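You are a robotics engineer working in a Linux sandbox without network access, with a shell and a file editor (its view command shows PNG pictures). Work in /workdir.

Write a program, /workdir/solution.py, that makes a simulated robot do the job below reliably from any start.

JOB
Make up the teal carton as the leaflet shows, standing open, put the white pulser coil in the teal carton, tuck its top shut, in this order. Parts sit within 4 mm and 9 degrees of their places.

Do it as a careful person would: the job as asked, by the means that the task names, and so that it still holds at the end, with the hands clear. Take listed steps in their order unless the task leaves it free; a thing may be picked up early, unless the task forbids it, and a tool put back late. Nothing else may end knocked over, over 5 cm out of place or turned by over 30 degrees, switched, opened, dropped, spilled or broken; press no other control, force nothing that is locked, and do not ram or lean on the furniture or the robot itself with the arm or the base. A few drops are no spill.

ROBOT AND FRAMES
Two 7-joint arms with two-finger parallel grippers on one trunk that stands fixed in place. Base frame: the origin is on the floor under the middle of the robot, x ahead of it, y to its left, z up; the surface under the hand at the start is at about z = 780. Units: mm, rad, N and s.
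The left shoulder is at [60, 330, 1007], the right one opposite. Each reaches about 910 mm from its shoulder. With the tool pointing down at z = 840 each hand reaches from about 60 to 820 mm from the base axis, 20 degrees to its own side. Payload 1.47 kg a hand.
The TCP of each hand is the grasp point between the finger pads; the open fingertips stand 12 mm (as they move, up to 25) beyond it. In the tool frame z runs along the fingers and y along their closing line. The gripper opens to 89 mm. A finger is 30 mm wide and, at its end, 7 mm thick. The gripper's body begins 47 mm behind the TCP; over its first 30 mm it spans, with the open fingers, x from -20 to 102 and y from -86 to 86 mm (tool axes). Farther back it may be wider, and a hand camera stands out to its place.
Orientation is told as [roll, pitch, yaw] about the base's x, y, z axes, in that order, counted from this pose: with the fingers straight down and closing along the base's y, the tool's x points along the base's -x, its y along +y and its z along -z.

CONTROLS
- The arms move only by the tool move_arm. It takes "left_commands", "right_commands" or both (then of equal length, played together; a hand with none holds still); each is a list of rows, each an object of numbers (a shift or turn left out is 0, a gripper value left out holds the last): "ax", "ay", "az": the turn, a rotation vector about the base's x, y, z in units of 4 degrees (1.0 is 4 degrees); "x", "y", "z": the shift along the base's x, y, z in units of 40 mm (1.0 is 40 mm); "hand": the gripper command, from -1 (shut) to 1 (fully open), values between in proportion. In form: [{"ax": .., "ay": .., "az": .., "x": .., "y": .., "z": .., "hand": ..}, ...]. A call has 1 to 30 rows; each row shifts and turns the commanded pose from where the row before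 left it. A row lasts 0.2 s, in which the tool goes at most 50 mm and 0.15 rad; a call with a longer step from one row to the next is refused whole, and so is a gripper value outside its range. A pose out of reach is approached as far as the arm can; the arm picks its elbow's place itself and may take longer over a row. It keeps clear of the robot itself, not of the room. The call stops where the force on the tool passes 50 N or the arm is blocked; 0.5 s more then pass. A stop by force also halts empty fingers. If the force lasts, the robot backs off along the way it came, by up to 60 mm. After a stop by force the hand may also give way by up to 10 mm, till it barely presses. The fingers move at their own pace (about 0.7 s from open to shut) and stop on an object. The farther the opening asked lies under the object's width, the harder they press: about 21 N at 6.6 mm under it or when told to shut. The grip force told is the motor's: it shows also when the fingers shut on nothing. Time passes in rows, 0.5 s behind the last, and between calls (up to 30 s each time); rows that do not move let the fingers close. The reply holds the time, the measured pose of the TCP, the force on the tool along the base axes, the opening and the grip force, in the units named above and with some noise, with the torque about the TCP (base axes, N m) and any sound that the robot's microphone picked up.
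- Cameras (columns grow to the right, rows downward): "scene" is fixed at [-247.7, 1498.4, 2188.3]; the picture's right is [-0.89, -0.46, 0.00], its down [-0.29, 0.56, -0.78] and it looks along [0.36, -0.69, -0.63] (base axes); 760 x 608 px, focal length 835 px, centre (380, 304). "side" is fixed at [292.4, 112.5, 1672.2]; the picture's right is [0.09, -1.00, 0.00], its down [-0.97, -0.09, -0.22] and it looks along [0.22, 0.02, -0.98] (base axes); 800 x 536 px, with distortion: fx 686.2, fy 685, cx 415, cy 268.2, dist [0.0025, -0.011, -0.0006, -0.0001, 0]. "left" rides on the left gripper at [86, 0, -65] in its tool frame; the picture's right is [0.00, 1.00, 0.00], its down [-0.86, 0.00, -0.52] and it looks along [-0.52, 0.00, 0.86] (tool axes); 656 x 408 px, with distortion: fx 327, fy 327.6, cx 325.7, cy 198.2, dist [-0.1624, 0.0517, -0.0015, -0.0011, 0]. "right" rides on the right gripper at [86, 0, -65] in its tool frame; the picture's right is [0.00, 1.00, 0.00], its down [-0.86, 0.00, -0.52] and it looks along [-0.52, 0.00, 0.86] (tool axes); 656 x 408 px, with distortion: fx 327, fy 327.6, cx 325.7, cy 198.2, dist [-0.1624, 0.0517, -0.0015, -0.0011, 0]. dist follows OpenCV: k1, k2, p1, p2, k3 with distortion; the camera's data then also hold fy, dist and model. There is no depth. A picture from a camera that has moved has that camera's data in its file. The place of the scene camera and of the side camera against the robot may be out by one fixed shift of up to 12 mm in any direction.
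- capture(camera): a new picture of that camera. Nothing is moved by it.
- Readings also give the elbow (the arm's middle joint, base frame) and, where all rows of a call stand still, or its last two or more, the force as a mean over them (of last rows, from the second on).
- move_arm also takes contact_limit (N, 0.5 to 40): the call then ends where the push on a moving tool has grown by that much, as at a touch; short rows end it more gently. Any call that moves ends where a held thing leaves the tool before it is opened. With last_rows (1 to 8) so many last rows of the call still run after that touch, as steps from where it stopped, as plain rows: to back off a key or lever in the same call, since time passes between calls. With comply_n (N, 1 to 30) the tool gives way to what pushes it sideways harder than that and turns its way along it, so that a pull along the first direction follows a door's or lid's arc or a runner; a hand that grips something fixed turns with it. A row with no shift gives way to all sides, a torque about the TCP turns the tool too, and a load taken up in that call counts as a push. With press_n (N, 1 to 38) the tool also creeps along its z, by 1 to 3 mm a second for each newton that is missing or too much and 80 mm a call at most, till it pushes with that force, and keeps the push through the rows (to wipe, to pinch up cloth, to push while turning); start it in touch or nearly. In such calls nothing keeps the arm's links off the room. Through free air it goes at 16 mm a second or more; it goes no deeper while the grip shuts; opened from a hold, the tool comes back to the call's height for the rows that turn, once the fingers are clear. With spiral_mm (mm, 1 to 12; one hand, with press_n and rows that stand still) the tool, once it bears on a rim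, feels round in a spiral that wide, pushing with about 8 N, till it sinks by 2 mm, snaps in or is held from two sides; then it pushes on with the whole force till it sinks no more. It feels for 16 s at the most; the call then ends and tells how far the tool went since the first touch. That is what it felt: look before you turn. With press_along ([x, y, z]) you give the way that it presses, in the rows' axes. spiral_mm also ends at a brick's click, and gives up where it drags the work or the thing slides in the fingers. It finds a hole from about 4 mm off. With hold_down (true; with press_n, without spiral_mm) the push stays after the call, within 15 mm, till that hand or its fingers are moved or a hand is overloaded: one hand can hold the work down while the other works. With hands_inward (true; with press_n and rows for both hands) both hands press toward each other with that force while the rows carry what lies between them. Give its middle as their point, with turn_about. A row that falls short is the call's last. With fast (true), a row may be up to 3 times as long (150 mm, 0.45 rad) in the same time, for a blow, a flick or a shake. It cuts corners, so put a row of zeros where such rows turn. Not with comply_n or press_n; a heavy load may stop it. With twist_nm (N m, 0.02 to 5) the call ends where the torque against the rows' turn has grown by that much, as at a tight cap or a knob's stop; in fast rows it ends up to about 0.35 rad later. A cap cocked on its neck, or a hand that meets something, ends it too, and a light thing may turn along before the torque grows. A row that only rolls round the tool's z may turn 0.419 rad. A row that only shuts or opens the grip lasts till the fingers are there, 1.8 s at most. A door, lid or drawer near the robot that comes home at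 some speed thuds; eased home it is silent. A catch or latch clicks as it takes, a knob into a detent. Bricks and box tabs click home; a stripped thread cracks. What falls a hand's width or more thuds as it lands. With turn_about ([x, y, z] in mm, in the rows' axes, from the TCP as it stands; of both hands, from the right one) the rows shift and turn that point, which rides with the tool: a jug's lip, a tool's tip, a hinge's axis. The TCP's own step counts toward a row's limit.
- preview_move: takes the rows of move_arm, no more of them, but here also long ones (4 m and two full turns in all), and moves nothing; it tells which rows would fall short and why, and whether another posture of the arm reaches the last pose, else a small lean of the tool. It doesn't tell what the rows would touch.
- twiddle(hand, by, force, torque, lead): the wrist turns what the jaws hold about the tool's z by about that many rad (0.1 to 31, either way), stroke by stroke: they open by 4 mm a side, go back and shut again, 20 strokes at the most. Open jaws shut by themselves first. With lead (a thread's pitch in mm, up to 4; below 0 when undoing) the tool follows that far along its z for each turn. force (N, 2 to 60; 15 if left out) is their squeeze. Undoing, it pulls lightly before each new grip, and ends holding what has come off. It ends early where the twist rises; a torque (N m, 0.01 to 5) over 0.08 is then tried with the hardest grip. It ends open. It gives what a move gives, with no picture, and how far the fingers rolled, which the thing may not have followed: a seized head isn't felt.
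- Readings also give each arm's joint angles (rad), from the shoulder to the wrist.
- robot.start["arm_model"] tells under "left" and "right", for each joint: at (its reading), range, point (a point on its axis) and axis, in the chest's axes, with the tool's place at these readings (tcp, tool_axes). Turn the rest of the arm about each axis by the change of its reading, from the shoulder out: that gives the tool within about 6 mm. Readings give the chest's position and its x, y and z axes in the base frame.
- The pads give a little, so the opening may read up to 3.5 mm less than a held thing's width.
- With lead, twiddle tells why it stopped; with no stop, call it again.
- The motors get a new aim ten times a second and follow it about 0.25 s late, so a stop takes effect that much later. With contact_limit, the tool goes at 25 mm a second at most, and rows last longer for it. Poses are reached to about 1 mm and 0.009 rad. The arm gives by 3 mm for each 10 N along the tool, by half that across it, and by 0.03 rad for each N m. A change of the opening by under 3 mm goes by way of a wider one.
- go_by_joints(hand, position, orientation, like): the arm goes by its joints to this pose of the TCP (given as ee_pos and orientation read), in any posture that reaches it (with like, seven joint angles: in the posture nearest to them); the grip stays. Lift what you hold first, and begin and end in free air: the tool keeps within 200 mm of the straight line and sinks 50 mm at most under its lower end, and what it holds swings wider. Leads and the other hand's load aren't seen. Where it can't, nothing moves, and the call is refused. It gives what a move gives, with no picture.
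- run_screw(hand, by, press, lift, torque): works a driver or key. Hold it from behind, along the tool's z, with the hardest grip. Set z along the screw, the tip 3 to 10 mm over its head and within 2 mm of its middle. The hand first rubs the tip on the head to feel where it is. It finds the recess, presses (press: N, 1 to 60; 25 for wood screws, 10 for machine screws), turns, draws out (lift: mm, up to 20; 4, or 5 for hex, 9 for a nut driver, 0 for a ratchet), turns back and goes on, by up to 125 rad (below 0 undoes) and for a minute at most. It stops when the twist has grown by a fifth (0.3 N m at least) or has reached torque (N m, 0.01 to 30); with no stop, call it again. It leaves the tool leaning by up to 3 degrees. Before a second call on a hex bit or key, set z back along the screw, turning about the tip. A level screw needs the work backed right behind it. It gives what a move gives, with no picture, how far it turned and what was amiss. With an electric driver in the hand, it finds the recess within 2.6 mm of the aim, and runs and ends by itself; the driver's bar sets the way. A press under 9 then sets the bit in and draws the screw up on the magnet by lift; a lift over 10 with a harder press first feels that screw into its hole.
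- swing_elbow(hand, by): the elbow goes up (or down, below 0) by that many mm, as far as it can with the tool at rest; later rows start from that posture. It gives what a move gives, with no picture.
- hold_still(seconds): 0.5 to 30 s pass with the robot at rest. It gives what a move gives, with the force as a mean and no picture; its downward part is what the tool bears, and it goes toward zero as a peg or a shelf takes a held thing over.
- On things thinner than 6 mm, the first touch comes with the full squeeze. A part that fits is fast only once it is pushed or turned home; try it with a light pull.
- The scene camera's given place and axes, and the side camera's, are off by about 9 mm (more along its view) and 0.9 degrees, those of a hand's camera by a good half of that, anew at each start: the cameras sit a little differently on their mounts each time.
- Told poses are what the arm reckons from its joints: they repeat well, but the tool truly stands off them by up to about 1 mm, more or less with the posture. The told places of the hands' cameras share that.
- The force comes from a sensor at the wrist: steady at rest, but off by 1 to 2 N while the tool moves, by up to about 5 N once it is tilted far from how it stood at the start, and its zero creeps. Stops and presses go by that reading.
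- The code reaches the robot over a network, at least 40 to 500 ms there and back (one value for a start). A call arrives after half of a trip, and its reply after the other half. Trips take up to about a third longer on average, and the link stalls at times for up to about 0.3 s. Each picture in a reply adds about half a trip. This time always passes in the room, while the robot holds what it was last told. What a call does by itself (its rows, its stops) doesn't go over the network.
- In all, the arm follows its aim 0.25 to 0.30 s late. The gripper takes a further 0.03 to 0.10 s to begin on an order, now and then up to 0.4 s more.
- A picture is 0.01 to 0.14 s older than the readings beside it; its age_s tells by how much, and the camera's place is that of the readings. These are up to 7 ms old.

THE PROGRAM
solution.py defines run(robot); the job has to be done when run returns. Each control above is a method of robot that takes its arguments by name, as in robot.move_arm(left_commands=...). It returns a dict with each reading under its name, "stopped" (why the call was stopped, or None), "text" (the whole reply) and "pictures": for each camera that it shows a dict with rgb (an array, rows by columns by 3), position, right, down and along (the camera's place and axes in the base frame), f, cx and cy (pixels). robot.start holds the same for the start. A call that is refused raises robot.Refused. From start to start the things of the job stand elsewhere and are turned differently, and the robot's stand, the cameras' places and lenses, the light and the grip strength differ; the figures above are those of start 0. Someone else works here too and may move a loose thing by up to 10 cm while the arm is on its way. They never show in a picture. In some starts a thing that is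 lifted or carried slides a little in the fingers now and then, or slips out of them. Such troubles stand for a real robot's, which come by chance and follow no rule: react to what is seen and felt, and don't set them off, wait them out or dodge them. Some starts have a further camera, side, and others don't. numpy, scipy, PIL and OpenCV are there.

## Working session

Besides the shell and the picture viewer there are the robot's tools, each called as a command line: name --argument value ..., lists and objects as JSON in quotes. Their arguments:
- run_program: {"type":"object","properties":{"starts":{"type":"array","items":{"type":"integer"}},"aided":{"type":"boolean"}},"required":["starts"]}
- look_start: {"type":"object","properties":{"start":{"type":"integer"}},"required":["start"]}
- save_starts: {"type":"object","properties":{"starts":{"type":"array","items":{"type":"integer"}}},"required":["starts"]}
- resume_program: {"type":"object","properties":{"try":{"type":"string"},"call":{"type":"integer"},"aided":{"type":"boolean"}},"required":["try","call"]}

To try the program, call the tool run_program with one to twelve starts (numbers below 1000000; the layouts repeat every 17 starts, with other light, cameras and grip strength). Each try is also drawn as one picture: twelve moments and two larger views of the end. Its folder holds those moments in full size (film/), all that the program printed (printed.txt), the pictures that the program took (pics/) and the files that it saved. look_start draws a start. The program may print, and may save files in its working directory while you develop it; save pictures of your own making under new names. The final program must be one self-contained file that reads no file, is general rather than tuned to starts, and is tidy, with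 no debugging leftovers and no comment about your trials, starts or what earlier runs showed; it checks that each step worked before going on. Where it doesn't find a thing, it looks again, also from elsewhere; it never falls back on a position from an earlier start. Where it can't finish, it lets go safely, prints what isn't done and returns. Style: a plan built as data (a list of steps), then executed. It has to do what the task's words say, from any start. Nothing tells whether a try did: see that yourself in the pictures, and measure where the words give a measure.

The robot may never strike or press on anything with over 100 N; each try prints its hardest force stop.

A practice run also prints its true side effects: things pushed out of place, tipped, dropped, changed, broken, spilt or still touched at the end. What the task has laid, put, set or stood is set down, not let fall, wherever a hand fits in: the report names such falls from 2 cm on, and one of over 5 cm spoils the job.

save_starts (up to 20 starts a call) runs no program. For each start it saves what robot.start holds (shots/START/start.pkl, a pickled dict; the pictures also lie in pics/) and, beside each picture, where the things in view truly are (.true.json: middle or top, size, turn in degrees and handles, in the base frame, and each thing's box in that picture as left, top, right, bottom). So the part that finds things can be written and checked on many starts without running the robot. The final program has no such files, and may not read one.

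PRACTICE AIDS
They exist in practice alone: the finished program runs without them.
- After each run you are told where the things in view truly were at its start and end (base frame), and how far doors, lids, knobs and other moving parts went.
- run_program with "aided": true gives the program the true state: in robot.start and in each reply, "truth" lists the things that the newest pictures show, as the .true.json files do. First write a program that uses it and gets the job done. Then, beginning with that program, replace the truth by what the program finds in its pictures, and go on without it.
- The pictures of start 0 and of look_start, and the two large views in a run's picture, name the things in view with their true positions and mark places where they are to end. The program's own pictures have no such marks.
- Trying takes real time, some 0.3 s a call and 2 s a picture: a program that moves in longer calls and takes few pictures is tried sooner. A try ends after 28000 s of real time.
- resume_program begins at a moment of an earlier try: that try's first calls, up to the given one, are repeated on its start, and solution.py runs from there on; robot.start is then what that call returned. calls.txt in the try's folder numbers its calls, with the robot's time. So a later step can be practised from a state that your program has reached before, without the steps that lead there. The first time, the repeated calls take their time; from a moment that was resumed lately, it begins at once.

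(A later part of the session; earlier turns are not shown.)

```bash
cd /workdir && sed -n 282,584p src/d_job.py
```

```text
            arm.attempt(both(22, 57, 12, 37), both(18.8, 54.6, 22, 37), step=10)
        else:                          # its lowest corner stays on the rest's block
            path = []
            for gap in np.linspace(min(2 * edge - 1, 85), 37, 13):
                half = np.degrees(np.arccos(gap / 2 / SIDE))
                lean = min(half, 22 if way > 0 else 34)
                x, _, z = rot(Y, -lean) @ Z * SIDE * np.sin(np.radians(half))
                path.append(both(38 + x, 15.5 + z, lean, gap))
            arm.attempt(*path, turn=0.15)
        if arm.gap > 80:
            arm.move(gripping[0], step=10, contact_limit=3)
            arm.grip(OPEN)
            arm.back_off(50, step=10)
            raise Setback("the flat carton does not open", "find the blank")
        self.link.wait(1)
        arm.move(both(19, 50, 22, 48), both(17, 46, 20, 58), both(14, 44, 12, 68), both(14, 44, 0, 76),
                 step=10, turn=0.05)
        self.link.wait(1)
        self.carton = lying(arm.aim[:3, 3], heading(self.rest[:3, 0]), 90)
        arm.hover(shift(arm.aim, 45 * Z))

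    def sight_lying(self):
        arm, K = self.left, self.carton.K
        views = [arm.look((facing(K[:3, 3], 95, heading(K[:3, 1]), 10, aside), 76)) for aside in (-28, 0)]
        carton, score = refit(views, self.carton)
        if score < 0.4:
            raise Setback("the carton does not lie where it was", "find the carton")
        self.carton = carton

    def put_blank_back(self):
        """Push a blank that has slipped to where it can be gripped. Only its edges are touched:
        squashed flat, it would not open any more."""
        def stroke(R, gap, finger, *stops):
            return [tips(self.rest, R, (x, 0, z), gap, finger) for x, z in stops]

        arm = self.left
        for _ in range(5):
            near, far = apply(inv(self.rest), self.carton.edges)
            by = self.astray()
            if abs(far[1]) > 25 or near[0] < -65 or far[2] < 10:
                raise Setback("the flat carton has fallen off its rest", "find the carton")
            if abs(by) < 2.7:
                return "open the blank"
            if by > 0:                 # with a finger on either side of the rest
                x = near[0] - 15
                path = stroke(down(0), 52, 0, (x - 10, 80), (x - 8, 30), (x - 8, 5), (x + by, 5), (x + by - 5, 5))
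            else:
                x, touch = far[0], max(far[0] + by - 0.18 * (far[2] - 12), 45.5)
                path = stroke(rot(Y, 10) @ down(90), OPEN, 1,
                              (x - 12, 85), (x + 3, 40), (x + 3, 12), (touch, 12), (x + by + 5, 12))
            arm.turn_to(path[0])
            arm.hover(path[1], step=20)
            arm.attempt(*path[2:], step=3, contact_limit=8)
            arm.hover(shift(arm.aim, 70 * Z), step=15)
            self.carton = replace(self.carton, K=shift(self.carton.K, by * self.rest[:3, 0]))
            self.sight_lying()
        raise Setback("the flat carton does not go back into its place")

    def lift_carton(self):
        """Take the lying carton by its upright walls and bring it to the station, bottom up."""
        arm = self.left
        self.sight_lying()
        if self.carton.corner < 50:
            raise Setback("the carton has folded flat again", "put the blank back")
        quarter = self.carton.quarter
        grip = shift(CARRY, quarter % 2 * 10 * Y)
        place, toward_top = self.carton.K[:3, 3], self.carton.K[:3, 1]
        slope = np.clip(np.degrees(np.arcsin(toward_top[2])), -15, 30)
        T = pose(rot(Z, heading(toward_top) - 90) @ rot(X, slope), place) @ grip
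        arm.move(shift(T, 25 * Z), T, step=15)
        self.take_hold(pose(rot(Y, 90 * quarter)) @ grip if quarter else CARRY)
        arm.move(shift(T, 40 * Z), step=10)
        arm.turn_to(pose(self.station[:3, :3], place + 70 * Z) @ grip)
        arm.hover(self.station @ INVERTED @ CARRY)

    # ------------------------------------------------------------ the carton in the left hand

    def take_hold(self, grip):
        self.left.seize(CARTON, 38)
        self.grip = grip

    @property
    def held(self):
        """Where the carton should be, going by the left hand."""
        return self.left.pose @ inv(self.grip)

    def inspect(self, end, doubt=(1.5, 3, 3, 3, 1, 1, 4)):
        """Look at the held carton from both hands; returns their views, and how far the carton is
        off its place."""
        arm, K = self.right, self.held
        views = [self.left.look(), arm.look(tips(K @ ENDS[end], across(away=20), (0, 15, 80), arm.opening))]
        self.carton, share = fit(views, replace(self.carton, K=K), doubt)
        self.E = self.carton.K @ ENDS[end]
        if share < 0.4:
            raise Setback("the carton is not seen in the left hand")
        off = inv(K) @ self.carton.K
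        return views, off[:3, 3], np.degrees(rotvec(off[:3, :3]))

    def reseat(self, grip, pinch):
        """Take the carton by its sides, and let the left hand grip it anew: that squares it.
        If the left hand is to come from another side, it makes room for the turn."""
        left, right, end = self.left, self.right, ENDS["bottom"]
        K, T, turning = self.held, left.pose, self.grip[:3, 2] @ grip[:3, 2] < 0.7
        off = inv(K) @ self.carton.K
        tilt = np.degrees(rotvec(off[:3, :3])[0])
        E = K @ pose(rot(X, tilt * (abs(tilt) > 3)), off[:3, 3] * (0, 1, 1)) @ end
        right.turn_to(tips(E, ALONG, (0, 0, 75), 60))
        right.move(tips(E, ALONG, (0, 0, 30), 60), tips(E, ALONG, (0, 0, -8.5), SIDE)[0], step=15)
        right.grip(pinch)
        left.release(66 if turning else 54)
        try:
            goal = tips(T @ inv(grip) @ end, ALONG, (0, 0, -8.5), SIDE)[0]
            if turning:
                left.back_off(55, step=15)
                right.turn_to(goal, strict=False)
                left.move(T, step=10)
            right.attempt(goal, step=3, turn=0.05)
            self.take_hold(grip)
        finally:
            right.grip(58)
            right.back_off(85, step=20)

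    def square(self):
        if self.grip[:3, 2] @ CARRY[:3, 2] < 0.7:
            self.carton = replace(self.carton, K=self.held)
            self.reseat(CARRY, 42)
        self.right.hover(tips(self.held @ ENDS["bottom"], across(away=20), (0, 60, 120), 60))
        self.inspect("bottom", (1.5, 5, 5, 6, 1, 1, 10))
        self.reseat(CARRY, 43)
        self.carton = replace(self.carton, corner=90)
        _, off, turn = self.inspect("bottom")
        if abs(self.carton.corner - 90) > 5 or abs(off).max() > 4.5 or abs(turn).max() > 4:
            raise Setback("the carton is not square in the hand")

    def roll(self, way, K):
        left, right = self.left, self.right
        right.hover(shift(right.aim, (0, -120, 40)))
        left.hover(left.aim @ pose(rot(Z, 90 * way)), self.station @ K @ STEADY)

    def turn_over(self):
        self.reseat(STEADY, 41)
        self.roll(1, UPRIGHT)
        _, off, turn = self.inspect("top")
        if abs(off).max() > 5 or abs(turn).max() > 5:
            self.roll(-1, INVERTED)
            self.inspect("bottom", (1.5, 5, 5, 6, 1, 1, 2))
            raise Setback("the carton has slid in the fingers")
        toward_camera = max(turn[0] + off[2] / 2, 0)   # the right hand leans away by as much
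        self.E = self.E @ pose(rot(X, -toward_camera))

    # ------------------------------------------------------------ the carton on its spot

    @property
    def standing(self):
        return shift(self.spot, (HALF + 1) * Z) @ UPRIGHT

    def stand(self):
        left, right = self.left, self.right
        right.hover(shift(right.aim, (0, -90, 20)))
        if not left.lower(self.standing @ self.grip):
            left.hover(shift(left.aim, 90 * Z))
            self.coil = shift(self.spot, PIN_TOP * Z)   # nothing else is loose on the table
            self.choose_spot()
            raise Setback("something is in the way of the carton")
        self.carton = replace(self.carton, K=self.standing)
        self.let_go()
        try:
            self.sight_standing()
        finally:
            left.hover(shift(left.aim, self.spot[:3, :3] @ (0, 110, 110)))

    def restand(self):
        """Carry the standing carton to its spot and hold it there, or over it if the lid is yet to be laid back."""
        arm, E = self.right, self.carton.K @ ENDS["top"]
        arm.turn_to(tips(E, ALONG, (0, 0, 75), 66))
        arm.move(tips(E, ALONG, (0, 0, 30), 66), tips(E, ALONG, (0, 0, -8.5), SIDE)[0], step=15)
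        arm.seize(CARTON, 38)
        T = tips(self.standing @ ENDS["top"], ALONG, (0, 0, -8.5), SIDE)[0]
        arm.hover(shift(arm.aim, 45 * Z), step=15)
        arm.turn_to(shift(T, 45 * Z))
        self.set_down(arm, T)
        self.carton = replace(self.carton, K=self.standing)
        self.steady()
        if self.packed:
            return "fold the top dust flaps"
        if self.carton.top[0] > -50:
            arm.hover(shift(arm.aim, (0, -120, 150)))
            self.left.hover(shift(self.left.aim, 45 * Z), self.station @ UPRIGHT @ STEADY)
            self.inspect("top")
        return "crease the top tuck"

    def let_go(self):
        """Open the left hand and draw it out level, from under the lid."""
        left = self.left
        left.release(62)
        T = pose(left.aim[:3, :3], [*left.aim[:2, 3], (self.carton.K @ STEADY)[2, 3]])
        out = self.carton.K[:3, 2]
        left.hover(T, shift(T, 22 * out), shift(T, 45 * out + 8 * Z), step=8)

    def sight_standing(self):
        """Measure the free carton with both cameras; returns the view from above."""
        K = self.carton.K
        T = K @ STEADY
        if self.left.aim[2, 2] < -0.9:
            self.left.swing(shift(T, 240 * K[:3, 2] + 200 * Z), SIDELONG)
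        views = [self.left.look(shift(T, 30 * Z - 135 * T[:3, 2])),
                 self.right.look(tips(K @ ENDS["top"], across(away=10), (0, 10, 75), self.right.opening))]
        carton, share = fit(views, self.carton, (4, 1, 4, 0.5, 5, 0.5))
        off = inv(self.standing) @ carton.K
        if share < 0.5 or np.linalg.norm(off[:3, 3]) > 12 or np.degrees(np.linalg.norm(rotvec(off[:3, :3]))) > 12:
            raise Setback("the carton does not stand where it was put", "find the carton")
        self.carton = carton
        return views[1]

    def steady(self):
        left = self.left
        self.sight_standing()
        T = self.carton.K @ STEADY
        out = self.carton.K[:3, 2]
        left.hover((shift(T, 45 * out + 10 * Z), 62))
        left.move(shift(T, 18 * out), T, step=10)
        self.take_hold(STEADY)
        self.inspect("top", (1.5, 1, 3, 1, 1, 1))

    # ------------------------------------------------------------ the flaps of one end

    def trace(self, *stops, step, offset=CLEAR):
        """Lead the right hand's fingertips through stops of lean, x, z, opening and finger."""
        self.right.move(*[tips(self.E @ offset, across(lean), (x, 0, z), gap, finger)
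                          for lean, x, z, gap, finger in stops], step=step, turn=0.08)

    def crease(self, end):
        """Take the tuck between the fingers and swing the lid back under it, which bends the tuck in."""
        arm, hinge = self.right, np.array([-HALF, 0, 0.5])
        E = self.E @ CLEAR
        arm.hover(tips(E, across(), hinge + 75 * Z, 56))
        arm.move(tips(E, across(), hinge + 45 * Z, 6.5)[0], step=10)
        arm.grip(6.5)
        path = ((-12, 8, 6), (-25, 15, 6), (-38, 22, 6), (-50, 27, 5), (-61, 30, 3))
        arm.move(*[tips(E, across(lean), hinge + rot(Y, lid) @ Z * LID - across(lean) @ (0, aside, 2), 6.5, -1)
                   for lid, lean, aside in path], step=5)
        arm.grip(16)
        arm.back_off(50, step=8)
        if self.sight_folds(end)[1] < 35:
            raise Setback("the tuck is not creased")

    def sight_folds(self, end):
        """The angles of a lid that stands up or leans back, and of its tuck."""
        arm, above = self.right, tips(self.E @ CLEAR, across(), (-45, -15, 85), 16)
        self.carton = folds(arm.look(above), self.carton, end)
        if getattr(self.carton, end)[1] < 35:      # from above, the tuck may be seen edge on
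            self.carton = folds(arm.look(tips(self.E, ALONG, (-35, 0, 100), 16)), self.carton, end)
            arm.hover(above, strict=False)
        return getattr(self.carton, end)[:2]

    def lay_back(self):
        """Bend the top lid far back, out of the coil's and the fingers' way."""
        if self.sight_folds("top")[0] > -10:
            self.unbend("top")
        self.trace((22, -8, 60, 6.5, -1), (22, -12, 29, 6.5, -1), step=20, offset=BETWEEN)
        self.trace((22, -24, 23, 6.5, -1), (20, -31, 13, 6.5, -1), step=4, offset=BETWEEN)
        self.trace((10, -38, 6, 6.5, -1), (-2, -43, 0.3, 6.5, -1), step=4)
        self.link.wait(2)
        self.trace((10, -38, 6, 6.5, -1), step=10)
        self.trace((20, -30, 14, 6.5, -1), (22, -18, 28, 6.5, -1), (10, -10, 65, 16, -1), step=10, offset=BETWEEN)
        self.carton = replace(self.carton, top=(-72, *self.carton.top[1:]))

    def widen(self):
        """Bend the weak top dust flap outward, so that the coil's foot gets past it."""
        arm = self.right
        arm.hover(tips(self.E, across(), (2, -1.5, 60), 6.5))
        arm.move(tips(self.E, across(), (2, -1.5, 12), 6.5), step=12)
        arm.move(tips(self.E, across(), (2, 15.5, 12), 6.5), step=4)
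        self.link.wait(1)
        arm.hover(tips(self.E, across(), (2, 8, 14), 6.5), tips(self.E, across(), (2, 8, 65), 16), step=12)
        self.carton = replace(self.carton, top=(*self.carton.top[:2], -25))

    def pinch_flaps(self):
        """Sweep both bottom dust flaps inward at once, and press them flat, the stiff one the deeper."""
        arm, E = self.right, self.E
        arm.hover(tips(E, ALONG, (3, 0, 60), 58))
        arm.move(tips(E, ALONG, (3, 0, 9), 58), step=15)
        arm.grip(8)
        arm.move(*[tips(E, rot(X, 6) @ ALONG, (3, 0, z), 8) for z in (5, 1.9)], step=3)
        self.link.wait(2)
        arm.hover(tips(E, ALONG, (3, 0, 65), 8), step=15)
        if not flaps_meet(arm.look(), E):
            raise Setback("the dust flaps are not folded")
        self.carton = replace(self.carton, bottom=(*self.carton.bottom[:2], 60))

    def push_flaps(self):
        """Fold the top dust flaps one by one with a corner of the shut fingers."""
        arm = self.right

        def corner(away, y, z, side):
            R = across(away=away)
            return tips(self.E, R, np.array([2, y, z]) + side * 15 * R[:, 0], 8)

        arm.hover(corner(-10, 46, 45, 1), step=20)
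        arm.move(corner(-10, 46, 3, 1), corner(-6, 36, 7, 1), corner(0, 28, 12, 1), step=6)
        arm.move(corner(0, 16, 11, 1), corner(0, 8, 6, 1), corner(0, 3, 3, 1), step=3)
        self.link.wait(1)
        arm.move(corner(0, 3, 35, 1), corner(35, -28, 32, -1), step=20)
```

```bash
cd /workdir && cat src/a_geom.py src/b_arm.py
```

```text
"""Make up a reverse tuck end carton, put the pulser coil in and tuck the top shut.

The left hand opens the flat blank and holds the carton, the right hand works its flaps.

Carton frame: origin in the middle, x toward the front (the panel with the bottom lid),
y toward the top, z toward the side that the left hand comes from.
End frame: origin in the middle of an opening, z out of it, x from the lid's hinge toward
the side where the tuck goes in, y away from the left hand.
Units: mm, degrees and N.
"""
import re
from collections import Counter, namedtuple
from contextlib import suppress
from dataclasses import dataclass, replace
from itertools import chain, combinations, islice, product

import cv2
import numpy as np
from scipy.spatial import ConvexHull
from scipy.spatial.transform import Rotation

TABLE = 780.0            # height of the table
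SIDE = 44.0              # the carton is a cube
HALF = SIDE / 2
LID, TUCK, FLAP = 43.0, 13.3, 21.4
CARD = 0.3               # half the thickness of the card
REST, BLOCK = 16.5, 23.0  # the blank lies this high on its rest; the middle of the rest's block
COIL_WIDE = 24.0         # width of the coil's white block
PIN, PIN_TOP = 9.7, 19.0  # its copper pins: how far from the middle, how high
OPEN = 88.8              # widest opening of a gripper
BEVEL = 1.2              # of the fingertips' corners
MOUNT_DOUBT = (3, 3, 8, 0.4, 0.4, 0.4)   # how far a hand camera may sit off its told place
PLAIN, TEAL, NAVY = range(3)             # the inks on the carton
BRASS, COPPER = TEAL, NAVY               # the coil's metals take their places
X, Y, Z = np.eye(3)


class Setback(Exception):
    """A step did not work; the plan goes on at the step named as remedy, or tries this one again."""

    def __init__(self, what, remedy=None):
        super().__init__(what)
        self.remedy = remedy


# ---------------------------------------------------------------- geometry

def unit(v):
    v = np.asarray(v, float)
    return v / np.linalg.norm(v)


def rot(axis, degrees):
    return cv2.Rodrigues(unit(axis) * np.radians(degrees))[0]


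def rotvec(R):
    return Rotation.from_matrix(R).as_rotvec()


def pose(R=np.eye(3), p=(0, 0, 0)):
    T = np.eye(4)
    T[:3, :3], T[:3, 3] = R, p
    return T


def frame(z, x):
    z = unit(z)
    x = unit(x - z * (x @ z))
    return np.column_stack([x, np.cross(z, x), z])


def inv(T):
    return pose(T[:3, :3].T, -T[:3, :3].T @ T[:3, 3])


def apply(T, points):
    return np.asarray(points, float) @ T[:3, :3].T + T[:3, 3]


def shift(T, by):
    return pose(T[:3, :3], T[:3, 3] + by)


def nudge(change):
    """The motion given by a shift and a rotation vector in degrees."""
    return pose(cv2.Rodrigues(np.radians(change[3:6]))[0], change[:3])


def about(point, axis, degrees):
    """The motion that turns things about a line."""
    R = rot(axis, degrees)
    return pose(R, point - R @ point)


def distance(points, others):
    """How far each of the others is from the nearest of the points, seen from above."""
    return np.linalg.norm((points[:, None] - others)[..., :2], axis=2).min(0)


def heading(v):
    return np.degrees(np.arctan2(v[1], v[0]))


def wrap(angle, period=360.0):
    return (angle + period / 2) % period - period / 2


def down(yaw):
    """Fingers straight down, the camera on the side that yaw points to."""
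    return frame(-Z, rot(Z, yaw) @ X)


def level(K):
    """The frame on the table under a lying carton, with y toward its top."""
    return pose(rot(Z, heading(K[:3, 1]) - 90), [*K[:2, 3], TABLE])


def finger_length(gap):
    """How far the fingertips stand beyond the TCP; the fingers swing on parallel links."""
    return np.sqrt(55.0 ** 2 - (gap / 2 - 9) ** 2) - 30.04


def tips(F, R, point, gap, finger=0):
    """Waypoint with the fingertips at a point of the frame F: their middle (finger 0), or the
    inner edge of the finger on the tool's +y (1) or -y (-1) side."""
    tcp = np.asarray(point, float) - R[:, 2] * finger_length(gap) - R[:, 1] * finger * gap / 2
    return F @ pose(R, tcp), gap


BASE = pose()
ENDS = {"bottom": pose(frame(-Y, -X), -HALF * Y), "top": pose(frame(Y, X), HALF * Y)}
FOLDS = {"top": slice(7, 9), "bottom": slice(9, 11)}   # their places among a carton's changes


# ---------------------------------------------------------------- the arms

class Link:
    """The robot and its newest readings."""

    def __init__(self, robot):
        self.robot = robot
        self.reading = robot.start

    def call(self, control, **arguments):
        try:
            self.reading = getattr(self.robot, control)(**arguments)
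        except self.robot.Refused as refusal:
            raise Setback(f"{control} was refused: {refusal}") from refusal
        return self.reading["stopped"]

    def wait(self, seconds):
        self.call("hold_still", seconds=seconds)


Load = namedtuple("Load", "width remedy")   # what a hand holds, and the step that finds it if it is lost


class Arm:
    """One arm. Waypoints are poses of the TCP, or pairs of a pose and an opening."""
    SHORT = "it fell short"

    def __init__(self, link, side):
        self.link, self.side = link, side
        self.aim = self.pose
        self.opening = self.gap
        self.mount = np.zeros(6)       # how the camera sits off its told place
        self.load = None

    def read(self, name):
        return self.link.reading[f"{self.side}_{name}"]

    @property
    def pose(self):
        turn = Rotation.from_euler("xyz", self.read("orientation")).as_matrix()
        return pose(turn @ down(180), self.read("ee_pos"))

    @property
    def gap(self):
        return self.read("finger_gap")

    def look(self, *waypoints):
        """A picture from the end of these waypoints, or from as near to it as the arm reaches."""
        if waypoints:
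            self.hover(*waypoints, strict=False)
        return View(self.link.robot.capture(camera=self.side)["pictures"][self.side], self.mount)

    def rows(self, waypoints, step, turn):
        """Rows of move_arm along the waypoints, each with the pose and opening it ends at."""
        rows, T, gap = [], self.aim, self.opening
        for waypoint in waypoints:
            goal, goal_gap = waypoint if isinstance(waypoint, tuple) else (waypoint, gap)
            way, spin = goal[:3, 3] - T[:3, 3], rotvec(goal[:3, :3] @ T[:3, :3].T)
            n = int(np.ceil(max(np.linalg.norm(way) / step, np.linalg.norm(spin) / turn, 1)))
            values = np.r_[way / 40, np.degrees(spin) / 4] / n
            for part in np.arange(1, n + 1) / n:
                row = dict(zip(("x", "y", "z", "ax", "ay", "az"), values.tolist()))
                opening = gap + (goal_gap - gap) * part
                if goal_gap != gap:
                    row["hand"] = self.command(opening)
                there = pose(cv2.Rodrigues(spin * part)[0] @ T[:3, :3], T[:3, 3] + way * part)
                rows.append((row, there, opening))
            T, gap = goal, goal_gap
        return rows

    @staticmethod
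    def command(gap):
        return float(np.clip(gap / 44.5 - 1, -1, 1))

    def attempt(self, *waypoints, step=40, turn=0.13, **options):
        """Go along the waypoints; returns why the arm stopped short, or None."""
        rows = self.rows(waypoints, step, turn)
        while rows:
            batch = rows[:30]
            stopped = self.send([row for row, _, _ in batch], **options)
            if not stopped:
                _, self.aim, self.opening = batch[-1]
                rows = rows[30:]
                if np.linalg.norm((self.pose - self.aim)[:3, 3]) < 6:
                    continue
                stopped = self.SHORT
            self.aim = self.pose
            row = re.search(r"row (\d+)", stopped)
            if "held thing left" not in stopped or not row:
                return stopped
            # The opening shows no loss, so it was only a flap that slipped off a finger.
            rest = rows[min(int(row.group(1)), len(rows)) - 1:]
            self.opening = rest[0][2]
            rows = self.rows([(T, gap) for _, T, gap in rest], step, turn)
        return None

    def send(self, rows, **options):
        stopped = self.link.call("move_arm", **{f"{self.side}_commands": rows}, **options)
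        if self.load and self.gap < self.load.width - 4:
            remedy, self.load, self.aim = self.load.remedy, None, self.pose
            raise Setback(f"the {self.side} hand has lost its load", remedy)
        return stopped

    def move(self, *waypoints, strict=True, **options):
        """Go along the waypoints; unless strict, as near to them as the arm reaches."""
        stopped = self.attempt(*waypoints, **options)
        if stopped and (strict or stopped != self.SHORT):
            raise Setback(f"the {self.side} arm stopped: {stopped}")

    def hover(self, *waypoints, **options):
        """Move to a place in free air, and count what follows from where the tool truly is."""
        self.move(*waypoints, **options)
        self.aim = self.pose

    def turn_to(self, waypoint, **options):
        """Hover to a waypoint with the fingers down, turning the way that the wrist allows."""
        T = waypoint[0] if isinstance(waypoint, tuple) else waypoint
        now, then = (wrap(heading(F[:3, 0]) - 30) + 30 for F in (self.aim, T))
        between = [pose(down((now + then) / 2), (self.aim + T)[:3, 3] / 2)] if abs(now - then) > 150 else []
        self.hover(*between, waypoint, **options)

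    def rise(self, height, **options):
        if self.aim[2, 3] < height:
            self.hover(shift(self.aim, (height - self.aim[2, 3]) * Z), strict=False, **options)

    def back_off(self, distance, **options):
        self.hover(shift(self.aim, -self.aim[:3, 2] * distance), **options)

    def grip(self, gap):
        self.send([{"hand": self.command(gap)}])
        self.opening = gap

    def seize(self, load, gap):
        """Shut on a thing, and watch from now on that it stays in the fingers."""
        self.grip(gap)
        if abs(self.gap - load.width) > 4:
            self.grip(load.width + 22)
            raise Setback(f"the {self.side} hand has missed its grip", load.remedy)
        self.load = load

    def release(self, gap):
        self.load = None
        self.grip(gap)

    def lower(self, T):
        """Bring the load down to a pose till it touches; tells whether it got there."""
        self.hover(shift(T, 45 * Z))
        self.attempt(shift(T, 6 * Z), step=5, contact_limit=5)
        self.attempt(shift(T, -6 * Z), step=1, contact_limit=3.5)
        return self.pose[2, 3] < T[2, 3] + 10

    def swing(self, T, posture):
        """Go to a pose high in free air by the joints, in about the posture given."""
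        angles = Rotation.from_matrix(T[:3, :3] @ down(180).T).as_euler("xyz")
        stopped = self.link.call("go_by_joints", hand=self.side, position=T[:3, 3].tolist(),
                                 orientation=angles.tolist(), like=list(posture))
        self.aim = self.pose
        if stopped:
            raise Setback(f"the {self.side} arm stopped: {stopped}")
```

```bash
cd /workdir && cat src/c_see.py
```

```text
# ---------------------------------------------------------------- pictures

class View:
    """A hand camera's picture, freed of distortion and colour cast, with the camera's place."""

    def __init__(self, picture, mount):
        self.mount = mount             # shared by all views of one camera
        axes = np.column_stack([picture[name] for name in ("right", "down", "along")])
        self.told = pose(Rotation.from_matrix(axes).as_matrix(), picture["position"])
        lens = np.array([[picture["f"], 0, picture["cx"]],
                         [0, picture.get("fy", picture["f"]), picture["cy"]], [0, 0, 1]])
        raw = np.asarray(picture["rgb"], np.float32)
        pale = raw[(raw.min(2) > np.maximum(0.6 * raw.max(2), 60)) & (raw.max(2) < 250)]
        if len(pale) > 1000:
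            raw = raw / np.median(pale / pale.mean(1, keepdims=True), 0)
        border = 40
        self.lens = lens + np.outer((border, border, 0), Z)
        self.size = (raw.shape[1] + 2 * border, raw.shape[0] + 2 * border)
        maps = cv2.initUndistortRectifyMap(lens, np.array(picture.get("dist", [0.0] * 5), float),
                                           None, self.lens, self.size, cv2.CV_32FC1)
        self.rgb = cv2.remap(raw, *maps, cv2.INTER_LINEAR, borderMode=cv2.BORDER_REPLICATE)
        self.valid = cv2.remap(np.ones(raw.shape[:2], np.float32), *maps, cv2.INTER_NEAREST)
        self.blue = cv2.GaussianBlur(self.rgb[..., 2] - self.rgb[..., 0], (0, 0), 0.8)
        self.tint = self.blue / (cv2.GaussianBlur(self.rgb.max(2), (0, 0), 0.8) + 25)
        self.ink = np.clip((self.tint - 0.1) / 0.2, 0, 1) * self.valid

    @property
    def camera(self):
        return self.told @ nudge(self.mount)

    @property
    def metal(self):
        """How much warmer than its surroundings each pixel looks, from 0 to 1."""
        around = cv2.medianBlur(np.uint8(self.tint.clip(-0.04, 0.1) * 1000 + 40), 81) / np.float32(1000) - 0.04
        return np.clip((around - self.tint - 0.08) / 0.07, 0, 1) * (self.tint < -0.02) * self.valid

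    def project(self, points):
        rays = apply(inv(self.camera), points) @ self.lens.T
        return rays[..., :2] / np.maximum(rays[..., 2:], 1)

    def without(self, points):
        """The view with all inside the outline of these points counted as not seen."""
        cv2.fillConvexPoly(self.valid, cv2.convexHull(np.int32(self.project(points))), 0)
        return self

    def on_level(self, pixel, height):
        """The point at that height which a pixel shows."""
        ray = self.camera[:3, :3] @ np.linalg.solve(self.lens, np.r_[pixel, 1])
        return self.camera[:3, 3] + ray * (height - self.camera[2, 3]) / min(ray[2], -1e-3)

    def flatten(self, image, F, reach, scale):
        """The image as seen square on the plane z = 0 of the frame F, scale pixels to the mm."""
        steps = np.arange(-round(reach * scale), round(reach * scale) + 1) / scale
        x, y = np.meshgrid(steps, steps)
        return sample(image, self.project(apply(F, np.dstack([x, y, 0 * x]))))


def disc(radius):
    return cv2.getStructuringElement(cv2.MORPH_ELLIPSE, (2 * radius + 1, 2 * radius + 1))


def sample(image, pixels):
    grid = np.float32(pixels).reshape(len(pixels), -1, 2)
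    return cv2.remap(image, grid, None, cv2.INTER_LINEAR).reshape(pixels.shape[:-1] + image.shape[2:])


def finger_miss(views, T, gap):
    """How much longer than they are the fingers look, with the TCP at T in the last view."""
    misses = []
    for side in (-1, 1):
        tip = inv(views[-1].told) @ T @ pose(frame(X, Y), (15, side * (gap / 2 + 4), finger_length(gap) - BEVEL))
        shade = sum(view.flatten(np.log(view.rgb.mean(2) + 15), view.told @ tip, 5, 6)[:, 21:40].mean(1)
                    for view in views)
        misses.append(np.argmax(shade[6:] - shade[:-6]) / 6 - 4.5)
    return np.mean(misses)


# ---------------------------------------------------------------- the carton in pictures

@dataclass(frozen=True)
class Carton:
    """Where the carton is and how it is folded; an end is the angles of lid, tuck and dust flaps."""
    K: np.ndarray
    corner: float = 90
    top: tuple = (0, 0, 0)
    bottom: tuple = (0, 0, 0)

    def changed(self, by):
        """The carton shifted (3 values), turned (3), sheared (1), with top and bottom folded (2 each)."""
        return Carton(self.K @ nudge(by), self.corner + by[6],
                      tuple(self.top + np.r_[by[7:9], 0]), tuple(self.bottom + np.r_[by[9:11], 0]))

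    def panels(self):
        """Corners of all panels, anticlockwise from outside, and the ink on each."""
        corners, inks = [], []

        def add(F, outline, ink):
            corners.append(apply(F, [(x, y, CARD) for x, y in outline]))
            inks.append(ink)

        def strip(start, end, root, tip):
            return [(root[0], start), (root[1], start), (tip[1], end), (tip[0], end)]

        slant = rot(Y, self.corner) @ Z
        front = pose(frame(X, -Z), HALF * slant)
        side = pose(frame(np.cross(slant, Y), slant), HALF * Z)
        half_turn, upside_down, full = pose(rot(Y, 180)), pose(rot(Z, 180)), (-HALF, HALF)
        back, label = half_turn @ front, half_turn @ side
        add(front, strip(-HALF, HALF, full, full), TEAL)
        add(back, strip(-HALF, HALF, full, full), TEAL)
        add(side, strip(-21.4, 21.4, full, full), TEAL)
        for quarter, (end, width) in enumerate(2 * ((21.4, HALF), (HALF, 21.4))):
            add(label @ pose(rot(Z, 90 * quarter)), strip(16.8, end, (-16.8, 16.8), (-width, width)), TEAL)
        add(label, strip(-16.8, 16.8, (-16.8, 16.8), (-16.8, 16.8)), PLAIN)
        for wall, turn, (lid, tuck, flap) in ((back, BASE, self.top), (front, upside_down, self.bottom)):
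            F = wall @ turn @ pose(rot(X, -lid), (0, 22.5, 0))
            root, tip, ink = (8.9, 15.7, TEAL) if wall is back else (HALF, HALF, NAVY)
            add(F, strip(0, LID, (-HALF, root), (-HALF, tip)), ink)
            add(F, strip(0, LID, (root, HALF), (tip, HALF)), PLAIN)
            add(F @ pose(rot(X, -tuck), (0, LID, 0)), strip(0, TUCK, (-20.8, 20.8), (-19, 19)), ink)
            for root in (side, label):
                F = root @ turn @ pose(rot(X, -flap), (0, 21.6, 0))
                add(F, strip(0, FLAP, (-21, 21), (-18, 18)), PLAIN)
        return apply(self.K, corners), np.array(inks)

    def resting(self):
        """The ways that it can come to rest on a side or on its bottom, as its poses over a floor at z = 0."""
        hull = ConvexHull(replace(self, K=BASE).panels()[0].reshape(-1, 3), qhull_options="QJ").equations
        slant = rot(Y, self.corner) @ Z
        for way in (slant, -slant, Z, -Z, -Y):
            for _ in range(4):
                plane = hull[np.argmax(hull[:, :3] @ way / -hull[:, 3])]
                way = plane[:3]
            yield pose(down(0) @ frame(way, X + 0.1 * Y).T, -plane[3] * Z)

    @property
    def edges(self):
        """The middles of the two edges at which it folds flat."""
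        diagonal = HALF * (rot(Y, self.corner) @ Z + Z)
        return apply(self.K, [-diagonal, diagonal])

    @property
    def flat(self):
        return self.corner < 13

    @property
    def upright(self):
        return self.K[2, 1] > 0.9

    @property
    def quarter(self):
        """By how many quarter turns a lying carton is rolled from lying on its label."""
        side = self.K[2, :3] @ rot(Y, self.corner - 90) @ Z
        return int(np.argmax([side, self.K[2, 0], -side, -self.K[2, 0]]))


def paint(shape, pixels, depth, values):
    """An image of panels, the nearer over the farther, each with its value on its outside."""
    along = np.roll(pixels, -1, 1) - pixels
    outside = (pixels[..., 0] * along[..., 1] - pixels[..., 1] * along[..., 0]).sum(1) < 0
    image, pixels = np.zeros(shape, np.float32), np.int32(pixels.clip(-4e3, 4e3) * 16)
    for i in np.argsort(-depth):
        cv2.fillConvexPoly(image, pixels[i], float(values[i] * outside[i]), shift=4)
    return image


class Outline:
    """Points along the border of the print, as far as one view shows it."""

    def __init__(self, view, carton):
        self.view = view
        corners, inks = carton.panels()
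        pixels = view.project(corners)
        depth = np.linalg.norm(corners.mean(1) - view.camera[:3, 3], axis=1)
        owner = paint(view.size[::-1], pixels, depth, (inks != PLAIN) * np.arange(1, len(inks) + 1))
        along = np.roll(pixels, -1, 1) - pixels
        lengths = np.linalg.norm(np.roll(corners, -1, 1) - corners, axis=2)
        spots = np.array([(i, j, t) for i in range(len(corners)) for j in range(4)
                          for t in np.arange(3.5, lengths[i, j] - 3, 2) / lengths[i, j]])
        self.panel, self.edge, self.part = spots[:, 0].astype(int), spots[:, 1].astype(int), spots[:, 2:]
        way = along[self.panel, self.edge]
        self.normal = way[:, ::-1] * (-1, 1) / (np.linalg.norm(way, axis=1, keepdims=True) + 1e-9)
        probes = self.across(self.pixels(corners), np.array([-1.2, 2.0, 4.0]))
        owners = sample(owner, probes.round())
        keep = (owners[:, 0] == self.panel + 1) & (owners[:, 1:].max(1) == 0)
        keep &= sample(view.valid, probes).min(1) > 0.99
        for name in ("panel", "edge", "part", "normal"):
            setattr(self, name, getattr(self, name)[keep])

    def points(self, corners):
        start, end = corners[self.panel, self.edge], corners[self.panel, (self.edge + 1) % 4]
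        return start + (end - start) * self.part

    def pixels(self, corners):
        return self.view.project(self.points(corners))

    def across(self, pixels, steps):
        return pixels[..., None, :] + self.normal[:, None] * steps[:, None]

    def contrast(self, pixels, width):
        """How much more ink lies just inside these places than just outside, from -1 to 1."""
        inside, outside = (sample(self.view.ink, pixels + self.normal * way) for way in (-width, width))
        return (inside - outside).mean(-1)

    def seek(self, corners, reach):
        """Where the print ends, searched that many pixels across the border; and whether it does."""
        pixels = self.pixels(corners)
        steps = np.arange(-reach - 2, reach + 2.1, 0.5)
        probes = self.across(pixels, steps)
        blue, tint = sample(self.view.blue, probes), sample(self.view.tint, probes)
        red = sample(self.view.rgb[..., 0], probes)
        fall = blue[:, :-4] - blue[:, 4:]
        fall += np.minimum(0.5 * abs(red[:, :-4] - red[:, 4:]), 2 * np.maximum(fall, 0))
        rows = np.arange(len(pixels))
        best = 2 + np.argmax(fall[:, 2:-2] * (1 - 0.5 * (steps[4:-4] / reach) ** 2), 1)
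        before, peak, after = (fall[rows, best + k] for k in (-2, 0, 2))
        offset = steps[best + 2] + 0.5 * (after - before) / np.maximum(2 * peak - before - after, 1e-3)
        found = (peak >= np.maximum(before, after)) & (peak > 4)
        found &= tint[rows, best - 2] - tint[rows, np.minimum(best + 6, len(steps) - 1)] > 0.08
        return pixels + self.normal * (offset * found)[:, None], found


def fit(views, carton, doubt, calibrate=None, reach=16):
    """Bring the carton's model onto the pictures. doubt tells how far each value of
    Carton.changed may be off; calibrate is a camera's mount that is to be solved as well.
    Returns the carton and the share of its border that the pictures confirm."""
    doubt = np.r_[doubt, np.zeros(11 - len(doubt)), MOUNT_DOUBT if calibrate is not None else []]
    free = np.flatnonzero(doubt)
    values = np.r_[np.zeros(11), calibrate if calibrate is not None else []]

    def model(guess):
        if calibrate is not None:
            calibrate[:] = guess[11:]
        return carton.changed(guess)

    def misses(guess):
        corners = model(guess).panels()[0]
        return np.concatenate([((o.pixels(corners) - aim) * o.normal).sum(1)
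                               for o, (aim, _) in zip(outlines, targets)])

    for reach in np.geomspace(reach, 2, 10).round():
        outlines = [o for o in (Outline(view, model(values)) for view in views) if len(o.panel)]
        if not outlines:
            return carton, 0.0
        corners = model(values).panels()[0]
        targets = [o.seek(corners, reach) for o in outlines]
        found = np.concatenate([ok for _, ok in targets])
        miss = misses(values)
        slopes = np.column_stack([(misses(values + 0.1 * np.eye(len(values))[i]) - miss) / 0.1 for i in free])
        step = np.zeros(len(free))
        for _ in range(5):
            weight = found / (1 + ((miss + slopes @ step) / (reach / 3)) ** 2) / 4
            prior = doubt[free] ** -2.0
            step = -np.linalg.solve(slopes.T * weight @ slopes + np.diag(prior),
                                    slopes.T * weight @ miss + prior * values[free])
        values[free] += step
    return model(values), float(np.mean(found & (abs(miss + slopes @ step) < 1.5)))


def search(view, cartons, reach, step):
    """Slide each of these cartons over the table; returns the score and the carton that match best."""
    steps = np.arange(-reach, reach + 1e-6, step)
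    moves = np.array([(x, y, 0) for x in steps for y in steps])
    best = (0.0, cartons[0])
    for carton in cartons:
        outline = Outline(view, carton)
        if len(outline.panel) < 20:
            continue
        points = outline.points(carton.panels()[0])
        width = step * view.lens[0, 0] / np.linalg.norm(points.mean(0) - view.camera[:3, 3])
        scores = outline.contrast(view.project(points + moves[:, None]), max(width, 2))
        if scores.max() > best[0]:
            best = (scores.max(), replace(carton, K=shift(carton.K, moves[scores.argmax()])))
    return best


def refit(views, carton):
    """Fit a lying carton that may have slid, turned, sheared or rolled onto its next face;
    returns it, and its likeness to the pictures."""
    shut, fits = carton.bottom[0] > 80, []
    corners = {max(carton.corner + shear, 6) for shear in (0, -20, -40, -65, 20)}
    for corner, rolled in [(carton.corner, False)] if shut else product(corners, (False, True)):
        shear = corner - carton.corner
        roll = -rolled * corner if carton.quarter % 2 else rolled * corner - shear
        rise = HALF * (np.sin(np.radians(corner)) - np.sin(np.radians(carton.corner)))
        K = shift(carton.K @ pose(rot(Y, roll)), rise * Z)
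        guesses = [replace(carton, K=about(K[:3, 3], Z, turn) @ K, corner=corner) for turn in (-16, -8, 0, 8, 16)]
        doubt = (5, 5, 3, 2, 10, 5, 12 * (not shut), 6, 0, 6)
        fits.append(fit(views, search(views[0], guesses, 30, 3)[1], doubt))
    merits = [likeness(views, found) + share / 2 - abs(found.corner - carton.corner) / 1000
              for found, share in fits]
    found, share = fits[np.argmax(merits)]
    return found, (share > 0.45) * likeness(views, found)


def likeness(views, carton):
    return np.mean([Imprint.of_carton(view, carton.K[:3, 3]).likeness(*carton.panels()) for view in views])


class Imprint:
    """The ink that a view shows round a place, and how much of it is of the second kind, on a coarse grid."""
    CELLS, SLACK = 45, 16

    def __init__(self, view, place, ink, second, scale):
        self.eye, self.scale = view.camera[:3, 3], scale
        self.F = pose(frame(place - self.eye, view.camera[:3, 0]), place)
        self.seen, ink, second = (view.flatten(image, self.F, self.CELLS / scale, scale)
                                  for image in (view.valid, ink, second))
        labels = cv2.connectedComponents(np.uint8(ink > 0.2))[1]
        margin = round(self.CELLS - 30 * scale)
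        self.ink = ink * np.isin(labels, labels[margin:-margin, margin:-margin]) * (labels > 0)
        self.second = self.ink * second

    @classmethod
    def of_carton(cls, view, place):
        red, green, blue = cv2.GaussianBlur(view.rgb, (0, 0), 1.5).transpose(2, 0, 1)
        navy = np.clip(2.5 * (blue - green) / (abs(blue - red) + 5) - 0.8, 0, 1)
        ink = np.maximum(view.ink, np.clip((view.tint - 0.04) / 0.06, 0, 1) * np.clip((125 - blue) / 25, 0, 1))
        return cls(view, place, cv2.morphologyEx(ink * view.valid, cv2.MORPH_CLOSE, disc(3)), navy, 0.5)

    @classmethod
    def of_coil(cls, view, place):
        red, green, blue = cv2.GaussianBlur(view.rgb, (0, 0), 0.8).transpose(2, 0, 1)
        return cls(view, place, view.metal, np.clip(5 * (red - green) / (abs(red - blue) + 5) - 1.8, 0, 1), 1.1)

    def draw(self, corners, inks):
        rays = (corners - self.eye) @ self.F[:3, :3]
        cells = rays[..., :2] / rays[..., 2:] * np.linalg.norm(self.F[:3, 3] - self.eye) * self.scale + self.CELLS
        return paint(self.seen.shape, cells, (rays.mean(1) ** 2).sum(1), inks) * (self.seen > 0.5)

    def offset(self, corners, inks):
        """How far the ink seen lies off that of these panels, across the line of sight."""
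        padded = np.pad(np.float32(self.ink), self.SLACK)
        overlap = cv2.matchTemplate(padded, np.float32(self.draw(corners, inks) > 0), cv2.TM_CCORR)
        return (np.array(cv2.minMaxLoc(overlap)[3]) - self.SLACK) / self.scale

    def likeness(self, corners, inks):
        """How well the ink on these panels covers what is seen, from 0 to 1."""
        drawn = self.draw(corners, inks)
        both = (self.ink - self.second / 2)[drawn == TEAL].sum() + (self.ink + self.second)[drawn == NAVY].sum() / 2
        return both / (self.ink.sum() + np.count_nonzero(drawn) - both + 1)


def placings(imprints, corners, inks, restings, step, highest):
    """A thing resting in each of these ways, turned in steps and moved to where the imprints show it,
    on the table or up to that height over it, as pairs of a likeness and a pose."""
    triangulate = np.linalg.pinv(np.concatenate([imprint.F[:3, :2].T for imprint in imprints]))
    for resting, yaw in product(restings, range(0, 360, step)):
        K = pose(rot(Z, yaw), [*imprints[0].F[:2, 3], TABLE]) @ resting
        by = triangulate @ np.concatenate([imprint.offset(apply(K, corners), inks) for imprint in imprints])
        K = shift(K, np.r_[by[:2], np.clip(by[2], 0, highest)])
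        yield np.mean([imprint.likeness(apply(K, corners), inks) for imprint in imprints]), K


def locate(views, carton, place):
    """Find how the carton has come to rest near a place; returns it, and its likeness to the pictures."""
    imprints, shut = [Imprint.of_carton(view, place) for view in views], carton.bottom[0] > 80
    shapes = [replace(carton, K=BASE, corner=corner) for corner in ((90,) if shut else (6, 28, 62, 90, 118))]
    guesses = [(score, replace(shape, K=K)) for shape in shapes
               for score, K in placings(imprints, *shape.panels(), shape.resting(), 15, REST)]
    fits = [fit(views, guess, (6, 6, 6, 8, 10, 8, 10 * (not shut), 8, 8, 8, 8), reach=10)[0]
            for _, guess in sorted(guesses, key=lambda guess: -guess[0])[:10]]
    scores = [np.mean([imprint.likeness(*found.panels()) for imprint in imprints]) for found in fits]
    return fits[np.argmax(scores)], max(scores)


def folds(view, carton, end, lids=range(-87, 31, 3), tucks=range(0, 131, 13)):
    """The carton with the lid and tuck of one end at the angles that the picture shows."""
    def evidence(guess):
        outline = Outline(view, guess)
        if not len(outline.panel):
            return 0
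        return (outline.contrast(outline.pixels(guess.panels()[0]), 2.5) - 0.35) * len(outline.panel)

    dust = getattr(carton, end)[2]
    best = max((replace(carton, **{end: (lid, tuck, dust)}) for lid, tuck in product(lids, tucks)), key=evidence)
    doubt = np.zeros(11)
    doubt[FOLDS[end]] = 4, 12
    return fit([view], best, doubt, reach=5)[0]


def cut_edges(view, E):
    """The angles of a half-shut lid and of its tuck, from the way that their bright cut edges run."""
    def ridge(F, along, taper, slack):
        along, aside = np.meshgrid(along, np.arange(-slack, slack + 0.01, 0.1))
        lines = [np.dstack([aside + x, -taper * along ** 2, along]) for x in (-0.8, 0, 0.8)]
        red = sample(view.rgb[..., 0], view.project(apply(F, lines)))
        return (2 * red[1] - red[0] - red[2]).mean(1).max()

    def hinge(angle):
        return E @ pose(rot(Y, angle), (-HALF, HALF, 0.5))

    def crease(angle):
        return hinge(lid) @ pose(rot(Y, angle), (0, -1.2, LID))

    lid = max(np.arange(48, 80, 0.25), key=lambda angle: ridge(hinge(angle), np.arange(28, 41, 0.5), 0, 0))
    return lid, max(np.arange(60, 131, 0.5),
                    key=lambda angle: ridge(crease(angle), np.arange(1.5, 7.5, 0.4), 1 / 128, 1.2))


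def flaps_meet(view, E):
    """Tells whether two folded dust flaps lie bright on either side of a dark slit."""
    light = view.flatten(view.rgb.mean(2) + 15, E @ pose(p=(8, 0, 4)), 16, 1)[:, 10:23].mean(1)
    return min(light[1:6].mean(), light[-6:-1].mean()) > 1.8 * light[7:-7].min()


def patches(view, mask, height, least, most):
    """Middles of a mask's patches with an area in that range, as places at that height."""
    mask = cv2.morphologyEx(np.uint8(mask * view.valid), cv2.MORPH_CLOSE, disc(3))
    _, _, stats, middles = cv2.connectedComponentsWithStats(mask)
    for area, middle in zip(stats[1:, cv2.CC_STAT_AREA], middles[1:]):
        point = view.on_level(middle, height)
        scale = np.linalg.norm(point - view.camera[:3, 3]) / view.lens[0, 0]
        if least < area * scale ** 2 < most and np.linalg.norm(point[:2]) < 900:
            yield point


def carton_patches(view, height=TABLE + HALF):
    return patches(view, view.tint > 0.3, height, 300, 20000)


def coil_patches(view):
    return patches(view, view.metal > 0.5, TABLE + 10, 12, 900)


def lying(place, yaw, corner, floor=TABLE + REST):
    """The carton lying on its front if it is flat, else on its label, opened by that angle."""
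    tip = 90 if corner < 13 else 90 - corner
    height = floor + CARD + HALF * np.sin(np.radians(corner))
    return Carton(pose(rot(Z, yaw) @ rot(Y, tip), [*place[:2], height]), corner)


# ---------------------------------------------------------------- the coil in pictures

def copper_and_light(view, F, reach, scale=3):
    """How coppery and how bright the plane z = 0 of the frame F looks."""
    rgb = cv2.GaussianBlur(view.flatten(view.rgb * view.valid[..., None], F, reach, scale), (0, 0), 0.9 * scale)
    light = rgb.max(2) + 25
    return np.maximum(rgb @ np.float32([1, -0.7, -0.3]) / light, -0.03), light


def spot_coil(view, F, reach, count=1):
    """The best matches of the coil's two copper pins and the stud between them in the plane z = 0
    of the frame F, as pairs of a score and a frame whose x runs through the pins."""
    scale = 1 if reach > 60 else 3
    copper, light = copper_and_light(view, F, reach, scale)

    def around(image, offset):
        return [cv2.warpAffine(image, np.c_[np.eye(2), way * scale * offset[:2]], image.shape[::-1],
                               borderMode=cv2.BORDER_REPLICATE) for way in (1, -1)]

    best, angle = np.full(copper.shape, -1.0), np.zeros(copper.shape)
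    for yaw in np.arange(0, 180, 15 if scale == 1 else 3):
        along, aside, _ = rot(Z, yaw).T
        pins = around(copper, PIN * along)
        plain = np.max(around(copper, 7 * aside) + [copper], 0)
        white = np.minimum(*around(light, 7 * aside))
        score = 0.7 * np.minimum(*pins) + 0.15 * sum(pins) - plain
        score *= 1 + 3 * np.clip(1 - light / white, 0, 0.35)
        angle[score > best] = yaw
        best = np.maximum(best, score)
    matches = []
    for _ in range(count):
        row, column = np.unravel_index(best.argmax(), best.shape)
        place = np.r_[(np.array([column, row]) - len(best) // 2) / scale, 0]
        matches.append((best[row, column], F @ pose(rot(Z, angle[row, column]), place)))
        cv2.circle(best, (int(column), int(row)), 30 * scale, -1, -1)
    return matches


def coil_panels():
    """Corners of the faces of the coil's block, foot, windings and pins, and the ink on each.
    The origin is under the middle of the foot, which runs along x."""
    boxes = [((0, 0, 7), (11.4, 12, 5.8), PLAIN), ((0, 0, 15.2), (11.4, 12, 2.5), PLAIN),
             ((0, 0, 0.6), (11.4, 7, 0.6), BRASS)]
    for end in (-1, 1):
        boxes += [((15.2 * end, 0, 0.6), (3.8, 7, 0.6), BRASS), ((11.6 * end, 0, 7), (0.2, 7.9, 2.9), COPPER),
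                  ((PIN * end, 0, PIN_TOP), (1.3, 1.3, 1.2), COPPER)]
    square = np.array([(-1, -1, 1), (1, -1, 1), (1, 1, 1), (-1, 1, 1)])
    cube = np.array([square @ frame(way * z, x).T for z, x in ((X, Y), (Y, Z), (Z, X)) for way in (-1, 1)])
    return (np.concatenate([middle + half * cube for middle, half, _ in boxes]),
            np.repeat([ink for _, _, ink in boxes], len(cube)))


def locate_coil(views, place):
    """Find whether the coil stands near a place, or lies on a side, an end or its top;
    returns its likeness to the pictures, and its pose."""
    corners, inks = coil_panels()
    restings = [pose(R, -(corners @ R[2]).min() * Z) for R in (np.eye(3), rot(X, 90), rot(Y, 113), rot(X, 180))]
    pairs = combinations([Imprint.of_coil(view, place) for view in views], 2)   # one view may be blocked
    return max(chain(*(placings(pair, corners, inks, restings, 8, 0) for pair in pairs)), key=lambda found: found[0])


# ---------------------------------------------------------------- the table in pictures

class TableMap:
    """How far each place on the table is from its edges and from the tall things on it."""
    F, REACH, SCALE = pose(p=(550, 0, TABLE)), 450, 0.5

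    def __init__(self, views, blank):
        cells = np.mgrid[:2 * round(self.REACH * self.SCALE) + 1, :2 * round(self.REACH * self.SCALE) + 1]
        places = (np.dstack(cells[::-1]) - self.cell(blank)) / self.SCALE
        away = np.linalg.norm(places, axis=2)
        free, tall, slopes = np.zeros(away.shape, bool), np.zeros(away.shape, bool), np.zeros(places.shape)
        for view in views:
            seen = view.flatten(view.valid, self.F, self.REACH, self.SCALE) > 0.99
            rgb = view.flatten(cv2.GaussianBlur(view.rgb, (0, 0), 1), self.F, self.REACH, self.SCALE)
            light = rgb.mean(2) + 15
            hue = (rgb - rgb.mean(2, keepdims=True)) / light[..., None]
            steep = cv2.morphologyEx(np.log(light), cv2.MORPH_GRADIENT, disc(1))
            plain = seen & (steep < 0.09) & (light > 75) & (np.ptp(hue, axis=2) < 0.2)
            plain = cv2.morphologyEx(np.uint8(plain), cv2.MORPH_OPEN, disc(6))
            labels = cv2.connectedComponents(plain)[1]
            votes = np.bincount(labels.ravel(), (plain * light ** 2 * (away < 160)).ravel())
            free |= (labels == votes.argmax()) & (plain > 0)
            redness = (hue[..., 0] - hue[..., 1]) * (seen & (light > 35) & (away > 95))
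            leaflet, box = (cv2.morphologyEx(np.uint8(mask), cv2.MORPH_OPEN, disc(9))
                            for mask in (redness < -0.1, redness > 0.2))
            tall |= ((leaflet > 0) & ~free) | (cv2.dilate(box, disc(12)) > 0)
            slope = np.dstack(np.gradient(np.log(rgb[..., 2] + 15))[::-1]) * seen[..., None]
            slopes += slope / np.maximum(np.linalg.norm(slope, axis=2, keepdims=True), 0.06)
        top = cv2.morphologyEx(np.uint8(free | (away < 40)), cv2.MORPH_CLOSE, disc(25))
        _, yaw, behind_front = max((self.edge(places, slopes, yaw) for yaw in range(-60, 61)), key=lambda e: e[0])
        behind_left = self.edge(places, slopes * (places @ rot(Z, yaw)[:2, 0] < 130)[..., None], yaw - 90)[2]
        self.to_edge = cv2.distanceTransform(top * behind_front * behind_left, cv2.DIST_L2, 5) / self.SCALE
        self.to_tall = cv2.distanceTransform(np.uint8(~tall), cv2.DIST_L2, 5) / self.SCALE

    @staticmethod
    def edge(places, slopes, yaw):
        """The clearest line across that heading where floor gives way to table, short of the blank:
        its strength, the heading, and the cells behind it."""
        way = rot(Z, yaw)[:2, 0]
        ahead = places @ way
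        strength, lines = np.histogram(ahead, np.arange(-330, -40, 2), weights=slopes @ way)
        strength = np.convolve(strength, (1, 2, 1), "same")
        return strength.max(), yaw, ahead > lines[strength.argmax()]

    def cell(self, points):
        return (apply(inv(self.F), points)[..., :2] + self.REACH) * self.SCALE

    def at(self, distances, points):
        return sample(distances, self.cell(np.reshape(points, (-1, 3))))
```

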